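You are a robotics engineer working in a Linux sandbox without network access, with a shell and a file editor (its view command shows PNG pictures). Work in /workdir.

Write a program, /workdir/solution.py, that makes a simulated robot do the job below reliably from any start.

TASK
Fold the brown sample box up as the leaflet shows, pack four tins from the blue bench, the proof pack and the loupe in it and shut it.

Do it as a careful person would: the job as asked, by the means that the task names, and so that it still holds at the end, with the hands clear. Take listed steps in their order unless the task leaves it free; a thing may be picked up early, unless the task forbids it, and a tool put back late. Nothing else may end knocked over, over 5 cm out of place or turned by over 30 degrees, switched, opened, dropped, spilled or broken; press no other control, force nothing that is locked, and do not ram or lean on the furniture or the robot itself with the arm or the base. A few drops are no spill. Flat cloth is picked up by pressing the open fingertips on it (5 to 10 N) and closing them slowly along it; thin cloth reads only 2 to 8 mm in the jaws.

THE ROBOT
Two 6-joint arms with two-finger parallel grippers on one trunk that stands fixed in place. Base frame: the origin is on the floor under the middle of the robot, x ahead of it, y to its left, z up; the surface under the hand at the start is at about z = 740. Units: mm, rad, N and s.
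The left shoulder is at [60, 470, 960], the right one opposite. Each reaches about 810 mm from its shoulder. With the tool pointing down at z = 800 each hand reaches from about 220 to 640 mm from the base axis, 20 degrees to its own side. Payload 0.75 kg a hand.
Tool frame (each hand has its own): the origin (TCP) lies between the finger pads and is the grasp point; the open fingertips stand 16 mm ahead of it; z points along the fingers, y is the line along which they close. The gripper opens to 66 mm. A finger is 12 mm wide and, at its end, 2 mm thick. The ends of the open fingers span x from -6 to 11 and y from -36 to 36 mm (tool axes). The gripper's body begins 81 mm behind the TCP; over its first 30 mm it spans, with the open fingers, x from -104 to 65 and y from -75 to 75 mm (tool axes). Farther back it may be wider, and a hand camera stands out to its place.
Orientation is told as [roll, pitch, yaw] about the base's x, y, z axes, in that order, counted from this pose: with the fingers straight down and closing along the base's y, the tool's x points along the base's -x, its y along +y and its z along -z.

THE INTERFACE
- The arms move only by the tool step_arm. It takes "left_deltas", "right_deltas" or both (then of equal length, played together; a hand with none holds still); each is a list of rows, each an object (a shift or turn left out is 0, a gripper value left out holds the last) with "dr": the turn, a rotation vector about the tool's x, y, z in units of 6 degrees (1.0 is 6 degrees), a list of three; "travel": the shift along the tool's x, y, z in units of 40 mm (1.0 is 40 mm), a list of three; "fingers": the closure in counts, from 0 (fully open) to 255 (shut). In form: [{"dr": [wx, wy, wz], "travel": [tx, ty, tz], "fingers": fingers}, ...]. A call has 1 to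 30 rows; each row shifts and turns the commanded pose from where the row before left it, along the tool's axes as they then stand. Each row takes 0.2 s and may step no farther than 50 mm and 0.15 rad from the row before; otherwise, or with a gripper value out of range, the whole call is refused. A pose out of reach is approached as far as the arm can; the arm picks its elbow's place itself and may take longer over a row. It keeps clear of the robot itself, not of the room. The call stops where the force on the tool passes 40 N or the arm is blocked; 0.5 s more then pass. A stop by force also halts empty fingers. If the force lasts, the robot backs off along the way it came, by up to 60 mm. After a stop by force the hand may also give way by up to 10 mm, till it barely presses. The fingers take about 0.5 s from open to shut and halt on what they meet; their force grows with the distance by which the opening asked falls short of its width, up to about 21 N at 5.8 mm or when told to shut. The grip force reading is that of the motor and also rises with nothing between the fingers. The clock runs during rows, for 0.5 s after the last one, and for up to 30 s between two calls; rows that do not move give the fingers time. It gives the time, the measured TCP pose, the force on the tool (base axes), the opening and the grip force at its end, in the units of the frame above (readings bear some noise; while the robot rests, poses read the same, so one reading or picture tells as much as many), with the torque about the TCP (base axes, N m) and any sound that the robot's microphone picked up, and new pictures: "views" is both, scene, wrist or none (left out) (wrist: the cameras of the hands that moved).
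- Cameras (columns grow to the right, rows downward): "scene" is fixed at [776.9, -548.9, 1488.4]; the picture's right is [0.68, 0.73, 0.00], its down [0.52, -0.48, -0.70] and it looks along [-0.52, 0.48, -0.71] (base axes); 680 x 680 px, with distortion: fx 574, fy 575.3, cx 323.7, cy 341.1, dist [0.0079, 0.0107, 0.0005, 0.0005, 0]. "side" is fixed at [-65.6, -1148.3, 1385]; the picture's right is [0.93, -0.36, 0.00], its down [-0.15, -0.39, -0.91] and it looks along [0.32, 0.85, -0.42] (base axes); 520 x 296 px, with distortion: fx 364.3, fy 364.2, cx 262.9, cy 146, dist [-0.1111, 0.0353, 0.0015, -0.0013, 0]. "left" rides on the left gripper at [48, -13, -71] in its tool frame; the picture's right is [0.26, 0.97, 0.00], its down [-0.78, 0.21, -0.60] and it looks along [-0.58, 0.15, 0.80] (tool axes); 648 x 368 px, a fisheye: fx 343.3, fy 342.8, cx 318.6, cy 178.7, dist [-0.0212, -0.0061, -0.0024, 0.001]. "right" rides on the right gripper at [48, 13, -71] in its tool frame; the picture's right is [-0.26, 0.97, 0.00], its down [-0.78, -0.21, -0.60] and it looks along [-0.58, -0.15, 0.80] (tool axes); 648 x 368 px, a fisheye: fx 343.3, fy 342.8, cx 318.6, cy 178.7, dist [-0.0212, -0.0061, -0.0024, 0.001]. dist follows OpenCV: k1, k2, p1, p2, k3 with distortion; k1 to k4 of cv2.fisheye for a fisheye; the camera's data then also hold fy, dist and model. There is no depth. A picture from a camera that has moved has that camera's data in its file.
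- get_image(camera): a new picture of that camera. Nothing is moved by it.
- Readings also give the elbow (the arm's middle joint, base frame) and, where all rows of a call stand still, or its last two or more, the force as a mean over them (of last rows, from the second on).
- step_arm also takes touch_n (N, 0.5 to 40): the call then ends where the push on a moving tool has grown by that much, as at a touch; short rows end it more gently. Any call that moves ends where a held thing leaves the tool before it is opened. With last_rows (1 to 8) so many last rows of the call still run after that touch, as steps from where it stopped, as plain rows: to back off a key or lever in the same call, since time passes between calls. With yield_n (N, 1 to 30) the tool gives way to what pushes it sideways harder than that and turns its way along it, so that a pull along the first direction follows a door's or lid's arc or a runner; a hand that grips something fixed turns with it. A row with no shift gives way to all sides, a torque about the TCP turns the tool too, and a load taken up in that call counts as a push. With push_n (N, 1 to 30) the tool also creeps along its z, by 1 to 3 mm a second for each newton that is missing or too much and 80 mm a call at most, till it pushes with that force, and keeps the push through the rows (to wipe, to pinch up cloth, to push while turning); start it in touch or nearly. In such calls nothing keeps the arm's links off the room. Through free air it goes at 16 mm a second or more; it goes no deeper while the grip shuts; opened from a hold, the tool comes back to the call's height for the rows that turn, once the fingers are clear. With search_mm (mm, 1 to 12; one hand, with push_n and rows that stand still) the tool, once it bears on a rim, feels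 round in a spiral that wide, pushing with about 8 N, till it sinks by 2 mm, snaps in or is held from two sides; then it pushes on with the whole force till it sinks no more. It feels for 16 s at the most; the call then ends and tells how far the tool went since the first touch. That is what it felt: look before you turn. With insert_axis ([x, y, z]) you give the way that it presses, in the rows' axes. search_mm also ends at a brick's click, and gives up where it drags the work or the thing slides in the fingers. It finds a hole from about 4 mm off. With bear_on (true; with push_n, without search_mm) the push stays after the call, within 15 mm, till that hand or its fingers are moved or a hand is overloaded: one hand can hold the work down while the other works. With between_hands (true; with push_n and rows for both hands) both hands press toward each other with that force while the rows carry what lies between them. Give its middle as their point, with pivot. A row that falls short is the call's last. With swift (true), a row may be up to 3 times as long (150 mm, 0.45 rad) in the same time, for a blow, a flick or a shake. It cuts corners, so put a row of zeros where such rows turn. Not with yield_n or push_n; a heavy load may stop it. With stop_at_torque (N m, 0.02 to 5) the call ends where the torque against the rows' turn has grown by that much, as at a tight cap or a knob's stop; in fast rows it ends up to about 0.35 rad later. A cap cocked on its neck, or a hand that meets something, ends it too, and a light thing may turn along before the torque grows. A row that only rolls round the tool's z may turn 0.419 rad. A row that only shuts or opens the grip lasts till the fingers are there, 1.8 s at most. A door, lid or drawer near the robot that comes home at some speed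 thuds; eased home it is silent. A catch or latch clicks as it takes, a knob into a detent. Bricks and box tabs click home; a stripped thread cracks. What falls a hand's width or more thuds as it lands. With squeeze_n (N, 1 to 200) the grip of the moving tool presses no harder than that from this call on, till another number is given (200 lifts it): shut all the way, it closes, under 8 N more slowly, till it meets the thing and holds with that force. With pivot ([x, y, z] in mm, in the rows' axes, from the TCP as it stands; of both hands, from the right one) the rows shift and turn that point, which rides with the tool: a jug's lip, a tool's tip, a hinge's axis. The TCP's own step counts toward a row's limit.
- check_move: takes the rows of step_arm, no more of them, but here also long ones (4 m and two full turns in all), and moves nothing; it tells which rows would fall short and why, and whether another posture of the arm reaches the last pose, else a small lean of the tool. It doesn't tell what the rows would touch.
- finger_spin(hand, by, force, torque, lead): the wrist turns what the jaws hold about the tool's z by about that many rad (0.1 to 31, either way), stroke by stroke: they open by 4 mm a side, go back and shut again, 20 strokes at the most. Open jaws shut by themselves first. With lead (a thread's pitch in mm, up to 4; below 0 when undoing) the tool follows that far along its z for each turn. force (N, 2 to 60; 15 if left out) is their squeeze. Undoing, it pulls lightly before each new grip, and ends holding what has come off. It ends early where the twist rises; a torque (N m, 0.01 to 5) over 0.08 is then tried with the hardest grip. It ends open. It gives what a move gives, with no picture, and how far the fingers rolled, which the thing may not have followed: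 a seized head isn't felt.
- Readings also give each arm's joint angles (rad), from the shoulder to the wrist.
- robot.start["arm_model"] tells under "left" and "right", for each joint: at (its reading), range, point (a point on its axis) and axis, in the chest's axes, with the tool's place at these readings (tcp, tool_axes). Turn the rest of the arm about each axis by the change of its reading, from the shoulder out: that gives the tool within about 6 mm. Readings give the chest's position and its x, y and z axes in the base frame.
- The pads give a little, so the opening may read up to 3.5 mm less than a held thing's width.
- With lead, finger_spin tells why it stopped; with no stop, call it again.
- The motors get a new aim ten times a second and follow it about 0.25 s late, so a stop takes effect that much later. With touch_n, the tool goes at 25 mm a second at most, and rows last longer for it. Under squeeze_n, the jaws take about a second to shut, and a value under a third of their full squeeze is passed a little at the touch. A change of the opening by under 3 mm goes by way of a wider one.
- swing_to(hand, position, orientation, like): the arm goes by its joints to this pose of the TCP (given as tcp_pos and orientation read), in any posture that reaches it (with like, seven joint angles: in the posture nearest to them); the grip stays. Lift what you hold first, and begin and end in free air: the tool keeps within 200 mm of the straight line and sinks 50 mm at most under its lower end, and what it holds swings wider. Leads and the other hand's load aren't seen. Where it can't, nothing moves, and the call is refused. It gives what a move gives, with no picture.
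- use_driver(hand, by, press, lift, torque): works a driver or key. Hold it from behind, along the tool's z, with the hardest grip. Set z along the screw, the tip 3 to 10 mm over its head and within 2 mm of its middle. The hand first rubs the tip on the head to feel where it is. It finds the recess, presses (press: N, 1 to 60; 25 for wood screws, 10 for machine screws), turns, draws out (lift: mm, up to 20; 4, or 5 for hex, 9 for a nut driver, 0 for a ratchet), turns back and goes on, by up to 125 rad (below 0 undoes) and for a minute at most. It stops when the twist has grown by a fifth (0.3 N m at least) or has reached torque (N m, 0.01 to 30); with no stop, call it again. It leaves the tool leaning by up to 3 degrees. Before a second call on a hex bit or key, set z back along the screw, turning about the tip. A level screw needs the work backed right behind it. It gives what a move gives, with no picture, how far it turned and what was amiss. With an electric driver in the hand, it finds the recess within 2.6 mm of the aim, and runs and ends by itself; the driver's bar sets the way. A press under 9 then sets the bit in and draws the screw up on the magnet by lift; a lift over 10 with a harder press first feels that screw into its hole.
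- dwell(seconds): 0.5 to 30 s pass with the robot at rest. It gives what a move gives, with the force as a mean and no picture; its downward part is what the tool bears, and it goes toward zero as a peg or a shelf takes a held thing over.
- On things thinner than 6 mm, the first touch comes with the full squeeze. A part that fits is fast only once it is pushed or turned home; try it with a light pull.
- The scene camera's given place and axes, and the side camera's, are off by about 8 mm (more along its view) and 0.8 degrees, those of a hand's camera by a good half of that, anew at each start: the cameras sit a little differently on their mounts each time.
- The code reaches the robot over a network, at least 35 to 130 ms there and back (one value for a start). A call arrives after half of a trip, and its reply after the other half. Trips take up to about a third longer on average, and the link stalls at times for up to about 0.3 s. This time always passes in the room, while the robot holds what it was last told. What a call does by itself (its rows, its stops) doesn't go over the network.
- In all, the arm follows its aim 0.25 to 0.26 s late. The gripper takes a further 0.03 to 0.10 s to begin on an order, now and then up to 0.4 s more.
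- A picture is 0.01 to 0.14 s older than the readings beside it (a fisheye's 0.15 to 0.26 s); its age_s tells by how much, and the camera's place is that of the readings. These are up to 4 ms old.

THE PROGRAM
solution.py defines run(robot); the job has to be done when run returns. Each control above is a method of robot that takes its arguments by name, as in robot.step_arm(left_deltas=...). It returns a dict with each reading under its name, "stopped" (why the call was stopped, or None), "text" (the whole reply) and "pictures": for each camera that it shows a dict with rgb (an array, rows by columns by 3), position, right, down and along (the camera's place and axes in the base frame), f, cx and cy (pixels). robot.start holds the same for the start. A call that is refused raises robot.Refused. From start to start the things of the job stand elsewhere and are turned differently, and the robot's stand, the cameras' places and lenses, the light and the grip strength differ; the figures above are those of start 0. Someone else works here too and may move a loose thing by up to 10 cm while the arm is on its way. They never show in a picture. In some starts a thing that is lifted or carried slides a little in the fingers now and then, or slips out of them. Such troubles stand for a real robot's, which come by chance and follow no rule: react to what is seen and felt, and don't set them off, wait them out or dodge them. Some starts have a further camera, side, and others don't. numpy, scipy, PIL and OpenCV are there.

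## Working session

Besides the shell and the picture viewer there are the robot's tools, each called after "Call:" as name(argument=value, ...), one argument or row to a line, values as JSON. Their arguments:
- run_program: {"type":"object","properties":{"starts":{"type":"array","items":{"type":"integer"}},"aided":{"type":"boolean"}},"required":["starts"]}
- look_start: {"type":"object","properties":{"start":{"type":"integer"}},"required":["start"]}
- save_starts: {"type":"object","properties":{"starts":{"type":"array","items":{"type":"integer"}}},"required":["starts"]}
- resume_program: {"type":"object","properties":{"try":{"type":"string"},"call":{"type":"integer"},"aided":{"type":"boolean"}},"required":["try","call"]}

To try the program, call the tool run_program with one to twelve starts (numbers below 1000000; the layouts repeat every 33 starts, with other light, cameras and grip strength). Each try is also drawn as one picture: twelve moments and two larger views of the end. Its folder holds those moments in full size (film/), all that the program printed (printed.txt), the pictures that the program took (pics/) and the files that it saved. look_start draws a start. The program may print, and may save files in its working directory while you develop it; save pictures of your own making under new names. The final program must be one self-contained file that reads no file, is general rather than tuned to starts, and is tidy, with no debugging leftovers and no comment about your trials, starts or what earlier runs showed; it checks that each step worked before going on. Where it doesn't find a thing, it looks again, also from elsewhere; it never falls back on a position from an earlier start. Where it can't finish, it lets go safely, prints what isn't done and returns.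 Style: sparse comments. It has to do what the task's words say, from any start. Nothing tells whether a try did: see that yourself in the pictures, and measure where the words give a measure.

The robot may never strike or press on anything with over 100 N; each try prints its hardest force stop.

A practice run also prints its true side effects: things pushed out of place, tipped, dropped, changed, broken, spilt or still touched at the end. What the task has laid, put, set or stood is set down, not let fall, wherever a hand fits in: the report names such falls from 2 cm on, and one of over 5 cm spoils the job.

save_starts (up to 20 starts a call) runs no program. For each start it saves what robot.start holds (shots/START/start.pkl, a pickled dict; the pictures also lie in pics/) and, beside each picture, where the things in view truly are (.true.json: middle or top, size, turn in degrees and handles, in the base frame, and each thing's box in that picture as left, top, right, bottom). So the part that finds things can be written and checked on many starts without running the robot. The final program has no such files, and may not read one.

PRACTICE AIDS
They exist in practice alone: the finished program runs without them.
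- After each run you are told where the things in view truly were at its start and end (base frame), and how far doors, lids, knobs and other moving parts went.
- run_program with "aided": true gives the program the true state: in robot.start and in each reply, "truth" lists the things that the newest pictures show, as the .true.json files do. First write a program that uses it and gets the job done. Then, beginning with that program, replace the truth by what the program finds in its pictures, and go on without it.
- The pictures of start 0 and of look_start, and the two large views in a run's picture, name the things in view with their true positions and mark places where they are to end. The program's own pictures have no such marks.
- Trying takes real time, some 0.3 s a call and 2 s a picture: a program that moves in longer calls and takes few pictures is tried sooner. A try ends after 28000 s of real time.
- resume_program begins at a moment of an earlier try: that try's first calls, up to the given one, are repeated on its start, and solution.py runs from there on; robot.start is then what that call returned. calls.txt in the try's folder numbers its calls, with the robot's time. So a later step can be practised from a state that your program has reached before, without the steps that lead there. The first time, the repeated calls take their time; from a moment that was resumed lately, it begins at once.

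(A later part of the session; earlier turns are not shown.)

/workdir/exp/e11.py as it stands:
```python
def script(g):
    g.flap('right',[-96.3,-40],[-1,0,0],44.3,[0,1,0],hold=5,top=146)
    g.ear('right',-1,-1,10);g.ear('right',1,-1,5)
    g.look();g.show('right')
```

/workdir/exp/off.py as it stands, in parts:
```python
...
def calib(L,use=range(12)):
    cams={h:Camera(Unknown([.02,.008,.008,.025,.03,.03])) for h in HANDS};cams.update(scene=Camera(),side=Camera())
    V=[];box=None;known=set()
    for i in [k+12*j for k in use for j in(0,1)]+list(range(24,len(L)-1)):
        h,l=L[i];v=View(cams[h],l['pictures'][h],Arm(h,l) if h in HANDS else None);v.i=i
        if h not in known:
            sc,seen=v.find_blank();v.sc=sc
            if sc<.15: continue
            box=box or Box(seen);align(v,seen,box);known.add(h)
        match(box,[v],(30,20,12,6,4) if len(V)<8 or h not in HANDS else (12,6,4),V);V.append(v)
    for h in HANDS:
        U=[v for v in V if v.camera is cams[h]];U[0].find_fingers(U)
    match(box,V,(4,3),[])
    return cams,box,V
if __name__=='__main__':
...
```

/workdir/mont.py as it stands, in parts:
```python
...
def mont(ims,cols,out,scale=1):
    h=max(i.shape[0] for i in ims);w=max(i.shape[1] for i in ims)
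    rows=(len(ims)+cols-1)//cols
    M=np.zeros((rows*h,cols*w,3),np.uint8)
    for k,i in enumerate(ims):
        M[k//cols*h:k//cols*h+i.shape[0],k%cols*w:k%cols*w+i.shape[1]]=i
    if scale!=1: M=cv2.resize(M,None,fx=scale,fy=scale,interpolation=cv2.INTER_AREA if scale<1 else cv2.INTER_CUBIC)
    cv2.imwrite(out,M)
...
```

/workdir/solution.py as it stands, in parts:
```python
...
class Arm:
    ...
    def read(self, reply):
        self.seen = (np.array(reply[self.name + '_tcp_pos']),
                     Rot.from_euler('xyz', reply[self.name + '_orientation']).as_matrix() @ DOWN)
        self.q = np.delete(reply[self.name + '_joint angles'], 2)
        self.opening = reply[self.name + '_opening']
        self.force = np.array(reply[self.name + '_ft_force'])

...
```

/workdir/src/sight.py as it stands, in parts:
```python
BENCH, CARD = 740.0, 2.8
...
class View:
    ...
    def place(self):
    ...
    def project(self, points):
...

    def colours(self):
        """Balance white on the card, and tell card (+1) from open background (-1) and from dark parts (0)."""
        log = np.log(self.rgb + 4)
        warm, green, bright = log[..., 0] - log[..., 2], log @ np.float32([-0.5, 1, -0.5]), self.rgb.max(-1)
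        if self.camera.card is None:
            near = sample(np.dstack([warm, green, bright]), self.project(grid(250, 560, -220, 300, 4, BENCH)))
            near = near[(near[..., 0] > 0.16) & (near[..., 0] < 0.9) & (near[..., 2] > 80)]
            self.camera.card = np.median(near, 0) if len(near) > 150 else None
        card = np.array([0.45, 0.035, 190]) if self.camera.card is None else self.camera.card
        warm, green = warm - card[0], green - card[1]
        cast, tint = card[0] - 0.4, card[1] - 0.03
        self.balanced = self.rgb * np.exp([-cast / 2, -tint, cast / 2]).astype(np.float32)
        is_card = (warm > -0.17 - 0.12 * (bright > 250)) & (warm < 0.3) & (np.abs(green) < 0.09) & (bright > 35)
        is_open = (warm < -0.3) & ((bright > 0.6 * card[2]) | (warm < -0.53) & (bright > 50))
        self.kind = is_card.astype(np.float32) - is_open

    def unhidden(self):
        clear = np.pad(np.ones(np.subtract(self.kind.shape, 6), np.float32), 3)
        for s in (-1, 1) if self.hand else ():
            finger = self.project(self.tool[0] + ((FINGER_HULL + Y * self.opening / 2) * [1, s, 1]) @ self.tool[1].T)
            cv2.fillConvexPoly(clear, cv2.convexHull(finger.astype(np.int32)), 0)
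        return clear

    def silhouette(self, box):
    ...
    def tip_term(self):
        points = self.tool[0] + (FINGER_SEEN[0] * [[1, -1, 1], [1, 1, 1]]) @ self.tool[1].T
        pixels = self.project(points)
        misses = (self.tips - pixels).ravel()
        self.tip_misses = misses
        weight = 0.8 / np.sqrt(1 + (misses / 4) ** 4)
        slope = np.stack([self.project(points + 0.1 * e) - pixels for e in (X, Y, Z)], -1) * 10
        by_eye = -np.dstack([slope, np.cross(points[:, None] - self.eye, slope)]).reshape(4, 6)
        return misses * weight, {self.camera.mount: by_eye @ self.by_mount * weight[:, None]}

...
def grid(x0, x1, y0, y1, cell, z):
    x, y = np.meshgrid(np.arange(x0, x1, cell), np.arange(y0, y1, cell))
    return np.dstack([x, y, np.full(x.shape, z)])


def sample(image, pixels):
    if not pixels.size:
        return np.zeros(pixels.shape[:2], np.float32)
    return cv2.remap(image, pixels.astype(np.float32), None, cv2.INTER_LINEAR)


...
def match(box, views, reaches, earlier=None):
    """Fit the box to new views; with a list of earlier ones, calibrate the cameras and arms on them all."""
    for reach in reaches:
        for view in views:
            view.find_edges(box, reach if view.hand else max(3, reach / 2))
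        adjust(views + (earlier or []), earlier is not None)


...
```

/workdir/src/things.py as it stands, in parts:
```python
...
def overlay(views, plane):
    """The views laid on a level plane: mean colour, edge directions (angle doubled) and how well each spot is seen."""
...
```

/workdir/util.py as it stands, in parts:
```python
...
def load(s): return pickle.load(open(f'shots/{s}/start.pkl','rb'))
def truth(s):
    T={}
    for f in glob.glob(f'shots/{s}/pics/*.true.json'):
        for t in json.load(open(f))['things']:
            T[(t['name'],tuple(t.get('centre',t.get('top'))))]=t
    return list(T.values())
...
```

View /workdir/start0/pics/000_scene.png

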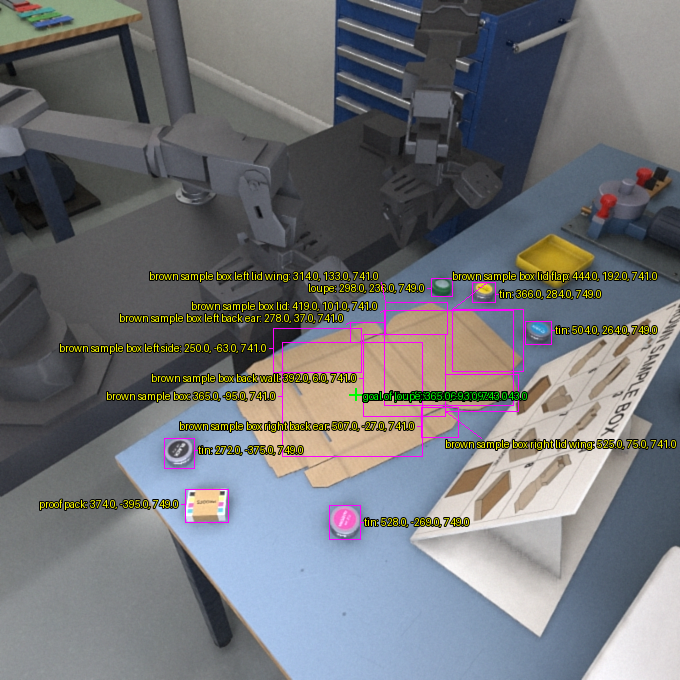

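```bash
cd /workdir && cat util.py mont.py; python3 - <<'P'
import pickle,json
s=pickle.load(open('shots/0/start.pkl','rb'))
print({k:(v if k not in('pictures','arm_model','text') else '...') for k,v in s.items()})
import util
for t in util.truth(0): print(t)
P
head -5 runs/045_start24/calls.txt | cut -c1-300
```

```text
import numpy as np,cv2,json,glob,pickle
def load(s): return pickle.load(open(f'shots/{s}/start.pkl','rb'))
def truth(s):
    T={}
    for f in glob.glob(f'shots/{s}/pics/*.true.json'):
        for t in json.load(open(f))['things']:
            T[(t['name'],tuple(t.get('centre',t.get('top'))))]=t
    return list(T.values())
def project(p,P):
    P=np.asarray(P,float)-p['position']
    x=P@np.asarray(p['right']);y=P@np.asarray(p['down']);z=P@np.asarray(p['along'])
    k=p['dist']
    if p['model']=='fisheye':
        r=np.hypot(x,y)+1e-9;t=np.arctan2(r,z);t2=t*t
        s=t*(1+t2*(k[0]+t2*(k[1]+t2*(k[2]+t2*k[3]))))/r
        a,b=x*s,y*s
    else:
        z=np.maximum(z,1e-3);x=x/z;y=y/z;r2=x*x+y*y
        s=1+r2*(k[0]+r2*(k[1]+r2*k[4]))
        a=x*s+2*k[2]*x*y+k[3]*(r2+2*x*x);b=y*s+k[2]*(r2+2*y*y)+2*k[3]*x*y
    return np.stack([p['f']*a+p['cx'],p['fy']*b+p['cy']],-1)
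import sys,cv2,numpy as np
def mont(ims,cols,out,scale=1):
    h=max(i.shape[0] for i in ims);w=max(i.shape[1] for i in ims)
    rows=(len(ims)+cols-1)//cols
    M=np.zeros((rows*h,cols*w,3),np.uint8)
    for k,i in enumerate(ims):
        M[k//cols*h:k//cols*h+i.shape[0],k%cols*w:k%cols*w+i.shape[1]]=i
    if scale!=1: M=cv2.resize(M,None,fx=scale,fy=scale,interpolation=cv2.INTER_AREA if scale<1 else cv2.INTER_CUBIC)
    cv2.imwrite(out,M)
if __name__=='__main__':
    mont([cv2.imread(f) for f in sys.argv[4:]],int(sys.argv[2]),sys.argv[1],float(sys.argv[3]))
{'stopped': None, 'text': '...', 'time_s': 0.0, 'left_tcp_pos': [348.3, 54.3, 996.5], 'left_orientation': [0.015, 0.009, -0.004], 'left_ft_force': [0.0, -0.3, -0.3], 'left_torque': [-0.01, 0.04, -0.02], 'left_opening': 66.0, 'left_grasp_force': 0.0, 'left_joint angles': [0.965, 0.56, 0.0, 0.965, 0.0, 1.635, 0.96], 'left_elbow': [180.0, 298.2, 1183.0], 'right_tcp_pos': [391.6, -266.9, 1043.3], 'right_orientation': [-0.009, 0.012, 0.003], 'right_ft_force': [-0.6, 0.1, -0.4], 'right_torque': [0.02, 0.04, -0.03], 'right_opening': 66.0, 'right_grasp_force': 0.0, 'right_joint angles': [0.55, 0.11, 0.0, 1.489, -0.002, 1.559, 0.546], 'right_elbow': [137.9, -422.1, 1252.0], 'chest position': [-0.0, 0.1, 960.0], 'chest axes': [[1.0, 0.0, 0.0], [0.0, 1.0, 0.0], [0.0, 0.0, 1.0]], 'pictures': '...', 'arm_model': '...'}
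{'name': 'brown sample box', 'centre': [365.0, -95.0, 741.0], 'size': [193.0, 163.0, 3.0], 'yaw': -15.0, 'tilt': 0, 'foot_top_z': [740.0, 743.0], 'box': [61, -141, 282, 114]}
{'name': 'tin', 'centre': [272.0, -375.0, 749.0], 'size': [43.0, 43.0, 19.0], 'yaw': -65.0, 'tilt': 0, 'foot_top_z': [740.0, 759.0]}
{'name': 'brown sample box inside', 'top': [365.0, -93.0, 743.0], 'size': [166.0, 126.0], 'yaw': -15.0}
{'name': 'tin', 'centre': [366.0, 284.0, 749.0], 'size': [43.0, 43.0, 19.0], 'yaw': -168.0, 'tilt': 0, 'foot_top_z': [740.0, 759.0], 'box': [481, 65, 525, 110]}
{'name': 'tin', 'centre': [504.0, 264.0, 749.0], 'size': [43.0, 43.0, 19.0], 'yaw': -177.0, 'tilt': 0, 'foot_top_z': [740.0, 759.0]}
{'name': 'tin', 'centre': [528.0, -269.0, 749.0], 'size': [43.0, 43.0, 19.0], 'yaw': 114.0, 'tilt': 0, 'foot_top_z': [740.0, 759.0], 'box': [19, 103, 52, 143]}
{'name': 'proof pack', 'centre': [374.0, -395.0, 749.0], 'size': [55.0, 40.0, 18.0], 'yaw': -131.0, 'tilt': 0, 'foot_top_z': [740.0, 758.0], 'box': [-38, -15, -4, 45]}
{'name': 'loupe', 'centre': [298.0, 236.0, 749.0], 'size': [40.0, 40.0, 19.0], 'yaw': -70.0, 'tilt': 0, 'foot_top_z': [740.0, 759.0], 'box': [469, -6, 518, 42]}
{'name': 'brown sample box back wall', 'centre': [392.0, 6.0, 741.0], 'moves': 'turns', 'axis': [0.96, -0.27, 0.0], 'pivot': [386.0, -16.0, 741.0], 'now': -0.0, 'shut_open': [90.0, 0.0], 'box': [194, -60, 317, 127]}
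{'name': 'brown sample box left back ear', 'centre': [278.0, 37.0, 741.0], 'handles': [[291.0, 53.0, 741.0]], 'moves': 'turns', 'axis': [0.96, -0.27, 0.0], 'pivot': [270.0, 12.0, 741.0], 'now': 0.0, 'shut_open': [90.0, 0.0], 'box': [268, -100, 341, -37]}
{'name': 'brown sample box lid', 'centre': [419.0, 101.0, 741.0], 'moves': 'turns', 'axis': [0.96, -0.27, 0.0], 'pivot': [398.0, 27.0, 741.0], 'now': 0.0, 'shut_open': [90.0, 0.0], 'box': [229, -30, 452, 176]}
{'name': 'brown sample box left lid wing', 'centre': [314.0, 133.0, 741.0], 'handles': [[306.0, 146.0, 741.0]], 'moves': 'turns', 'axis': [0.27, 0.96, 0.0], 'pivot': [330.0, 126.0, 741.0], 'now': 0.0, 'shut_open': [90.0, 0.0], 'box': [320, -44, 455, 47]}
{'name': 'brown sample box left side', 'centre': [250.0, -63.0, 741.0], 'moves': 'turns', 'axis': [0.27, 0.96, 0.0], 'pivot': [272.0, -69.0, 741.0], 'now': 0.0, 'shut_open': [90.0, 0.0], 'box': [93, -174, 300, -27]}
{'name': 'brown sample box lid flap', 'centre': [444.0, 192.0, 741.0], 'handles': [[447.0, 203.0, 741.0]], 'moves': 'turns', 'axis': [0.96, -0.27, 0.0], 'pivot': [439.0, 175.0, 741.0], 'now': 0.0, 'shut_open': [90.0, 0.0], 'box': [350, 47, 465, 177]}
{'name': 'brown sample box right lid wing', 'centre': [525.0, 75.0, 741.0], 'handles': [[539.0, 81.0, 741.0]], 'moves': 'turns', 'axis': [-0.27, -0.96, 0.0], 'pivot': [507.0, 77.0, 741.0], 'now': 0.0, 'shut_open': [90.0, 0.0], 'box': [233, 124, 345, 189]}
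{'name': 'brown sample box right back ear', 'centre': [507.0, -27.0, 741.0], 'handles': [[508.0, -7.0, 741.0]], 'moves': 'turns', 'axis': [0.96, -0.27, 0.0], 'pivot': [501.0, -51.0, 741.0], 'now': 0.0, 'shut_open': [90.0, 0.0], 'box': [197, 118, 230, 150]}
1 2.2 s step_arm
2 6.0 s step_arm
3 7.7 s step_arm
4 8.9 s step_arm
5 10.7 s step_arm
```

```bash
cd /workdir && grep -h "pin(" exp/e10.py exp/e11.py exp/e22.py | cut -c1-200; grep -h "g.pin(\|g.drag(" runs/02[0-9]*/solution.py runs/03[01]*/solution.py | sort | uniq -c | cut -c1-220
sed -i '1i import re\n' src/kin.py
cat > exp/b1.py <<'P'
exec(open('exp/off.py').read().split("if __name__")[0])
ims=[]
for d in sorted(glob.glob('runs/046*')):
    L=pickle.load(open(d+'/log.pkl','rb'));cams,box,V=calib(L,[0,1,4,6,8,10,11])
    plane=grid(100,860,-620,680,4,BENCH)
    c,e,w=overlay(V,plane)
    pickle.dump((c,e,w,box.place.value),open(d+'/ov.pkl','wb'))
    ims.append(np.clip(c,0,255).astype(np.uint8)[::-1,:,::-1])
mont(ims,6,'view/a.png',1.25)
P
python3 - < exp/b1.py
```

```text
      1     g.drag('left',[64,-5]);g.show('left')
      1     g.pin('left',[0,55],[0,-1,0]);g.show('left')
      2     g.unpin('left',30);g.pin('left',[0,68],[0,-1,0],45)
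```

View /workdir/view/a.png

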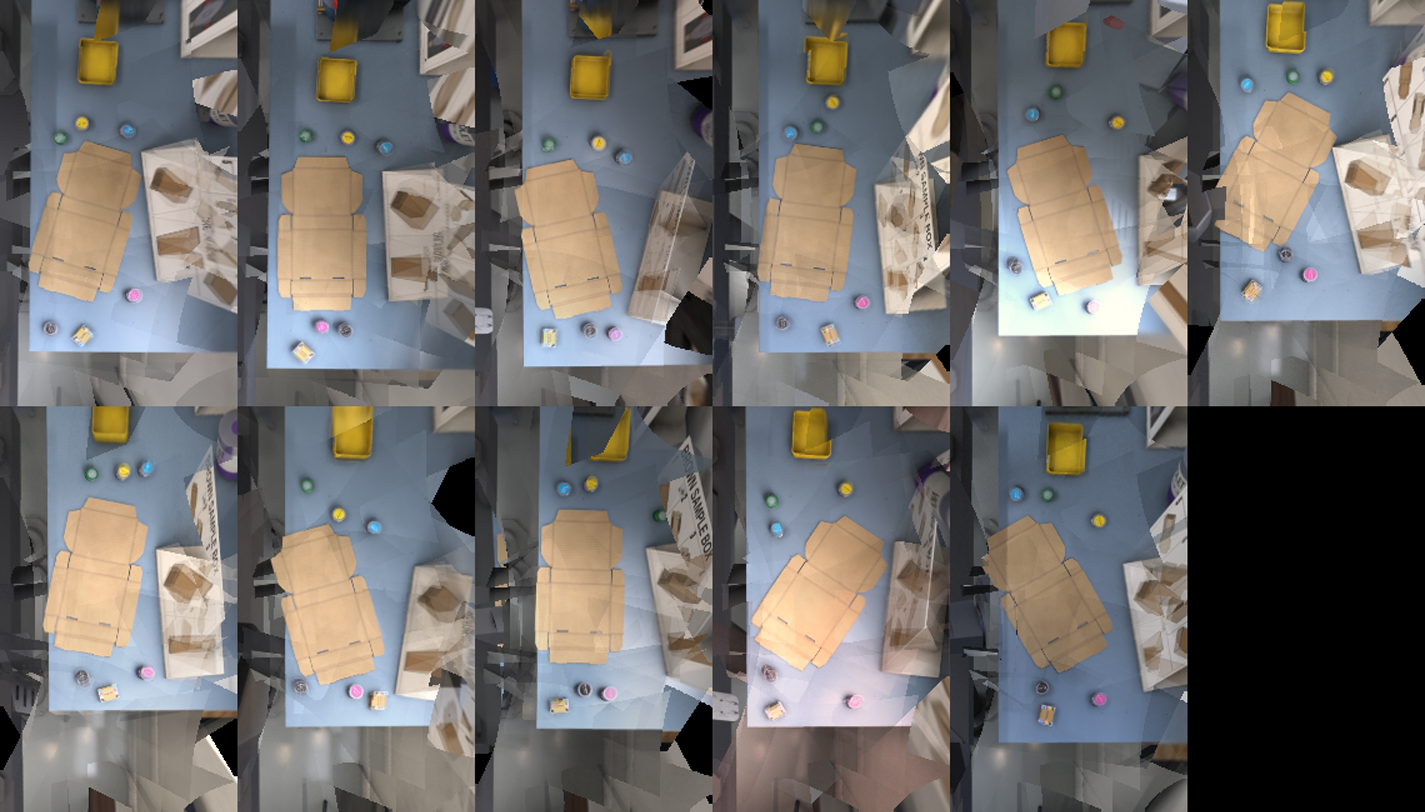

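```bash
cd /workdir && python3 - <<'P'
s=open('src/sight.py').read()
old=s[s.index("    def colours(self):"):s.index("        card = np.array([0.45")]
new='''    def tones(self):
        log = np.log(self.rgb + 4)
        return np.dstack([log[..., 0] - log[..., 2], log @ np.float32([-0.5, 1, -0.5]), self.rgb.max(-1)])

    def card_tones(self, box=None):
        if box:
            tones = self.tones()[cv2.erode(self.silhouette(box), np.ones((7, 7))) * self.unhidden() > 0]
        else:
            tones = sample(self.tones(), self.project(grid(250, 560, -220, 300, 4, BENCH)))
        return tones[(tones[..., 0] > 0.16) & (tones[..., 0] < 0.9) & (tones[..., 2] > 80)]

    def colours(self):
        """Balance white on the card, and tell card (+1) from open background (-1) and from dark parts (0)."""
        if self.camera.card is None:
            tones = self.card_tones()
            self.camera.card = np.median(tones, 0) if len(tones) > 150 else None
        warm, green, bright = np.moveaxis(self.tones(), -1, 0)
'''
s=s.replace(old,new).replace("        self.tip_misses = misses\n","")
s=s.replace('''    def unhidden(self):''','''    def bare_bench(self):
        """Blue, and the glare that runs out of blue without an edge."""
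        log = np.log(cv2.GaussianBlur(self.balanced, (0, 0), 1.2) + 25)
        blue = (log[..., 2] - log[..., 0] > 0.13) & (log[..., 1] > log[..., 0])
        slope = np.sqrt(np.sum(cv2.Sobel(log, -1, 1, 0) ** 2 + cv2.Sobel(log, -1, 0, 1) ** 2, -1)) / 8
        patches = ndimage.label(ndimage.binary_opening(slope < 0.014, iterations=2))[0]
        share = np.bincount(patches.ravel(), blue.ravel()) / np.maximum(np.bincount(patches.ravel()), 1)
        return np.float32(blue | ndimage.binary_dilation((patches > 0) & (share[patches] > 0.05), iterations=3))

    def unhidden(self):''')
open('src/sight.py','w').write(s)
s=open('exp/off.py').read()
s=s.replace("    match(box,V,(4,3),[])\n","""    for c in cams.values():
        U=[v for v in V if v.camera is c]
        if U: c.card=np.median(np.concatenate([v.card_tones(box) for v in U]),0)
    for v in V: v.colours()
    match(box,V,(4,3),[])
""")
open('exp/off.py','w').write(s)
P
cat > exp/b1.py <<'P'
exec(open('exp/off.py').read().split("if __name__")[0])
ims=[]
for d in sorted(glob.glob('runs/046*')):
    L=pickle.load(open(d+'/log.pkl','rb'));cams,box,V=calib(L,[0,1,4,6,8,10,11])
    print(d[-2:],[c.card.round(2) for c in cams.values() if c.card is not None])
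    plane=grid(100,860,-620,680,4,BENCH)
    c,e,w=overlay(V,plane);vote=0
    for view in V:
        pixels = view.project(plane)
        distance = np.linalg.norm(plane - view.eye, axis=-1)
        weight = cv2.erode(sample(view.unhidden(), pixels), np.ones((5, 5))) > 0.99
        weight = weight * ((view.eye[2] - BENCH) / distance) ** 4 * (300 / distance) ** 2
        vote=vote+weight*sample(view.bare_bench(),pixels)
    c[vote/w>.3]*=[.6,1,.5]
    ims.append(np.clip(c,0,255).astype(np.uint8)[::-1,:,::-1])
mont(ims,6,'view/a.png',1.25)
P
python3 - < exp/b1.py
```

```text
33 [array([  0.52,   0.05, 179.38], dtype=float32), array([  0.53,   0.05, 201.92], dtype=float32), array([  0.57,   0.06, 183.5 ], dtype=float32), array([  0.53,   0.05, 185.44], dtype=float32)]
34 [array([  0.42,   0.05, 174.79], dtype=float32), array([  0.37,   0.05, 190.36], dtype=float32), array([  0.51,   0.04, 175.79], dtype=float32), array([  0.37,   0.03, 184.7 ], dtype=float32)]
35 [array([  0.48,   0.05, 202.84], dtype=float32), array([  0.63,   0.03, 227.3 ], dtype=float32), array([  0.51,   0.05, 194.44], dtype=float32), array([  0.55,   0.05, 194.44], dtype=float32)]
36 [array([  0.46,   0.04, 170.06], dtype=float32), array([  0.44,   0.02, 191.97], dtype=float32), array([  0.42,   0.04, 168.51], dtype=float32), array([  0.39,   0.04, 195.14], dtype=float32)]
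37 [array([  0.41,   0.02, 176.81], dtype=float32), array([  0.29,   0.01, 206.08], dtype=float32), array([  0.32,   0.01, 195.04], dtype=float32), array([  0.42,   0.  , 174.53], dtype=float32)]
38 [array([  0.38,   0.02, 210.43], dtype=float32), array([  0.4 ,   0.01, 182.16], dtype=float32), array([  0.42,   0.03, 182.13], dtype=float32), array([  0.41,   0.02, 180.79], dtype=float32)]
39 [array([  0.29,   0.03, 221.46], dtype=float32), array([  0.34,   0.03, 213.33], dtype=float32), array([  0.38,   0.02, 193.3 ], dtype=float32), array([  0.41,   0.01, 200.23], dtype=float32)]
40 [array([  0.41,   0.01, 222.89], dtype=float32), array([  0.36,   0.01, 219.76], dtype=float32), array([  0.46,   0.03, 179.23], dtype=float32), array([  0.43,   0.02, 196.82], dtype=float32)]
41 [array([  0.45,   0.05, 211.71], dtype=float32), array([  0.39,   0.04, 193.25], dtype=float32), array([  0.45,   0.05, 144.87], dtype=float32), array([  0.36,   0.05, 153.83], dtype=float32)]
42 [array([  0.49,   0.05, 237.27], dtype=float32), array([  0.4 ,   0.05, 251.87], dtype=float32), array([  0.46,   0.06, 191.67], dtype=float32), array([  0.49,   0.04, 217.4 ], dtype=float32)]
43 [array([  0.53,   0.07, 171.2 ], dtype=float32), array([  0.59,   0.06, 149.31], dtype=float32), array([  0.62,   0.06, 148.16], dtype=float32), array([  0.53,   0.04, 162.41], dtype=float32)]
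```

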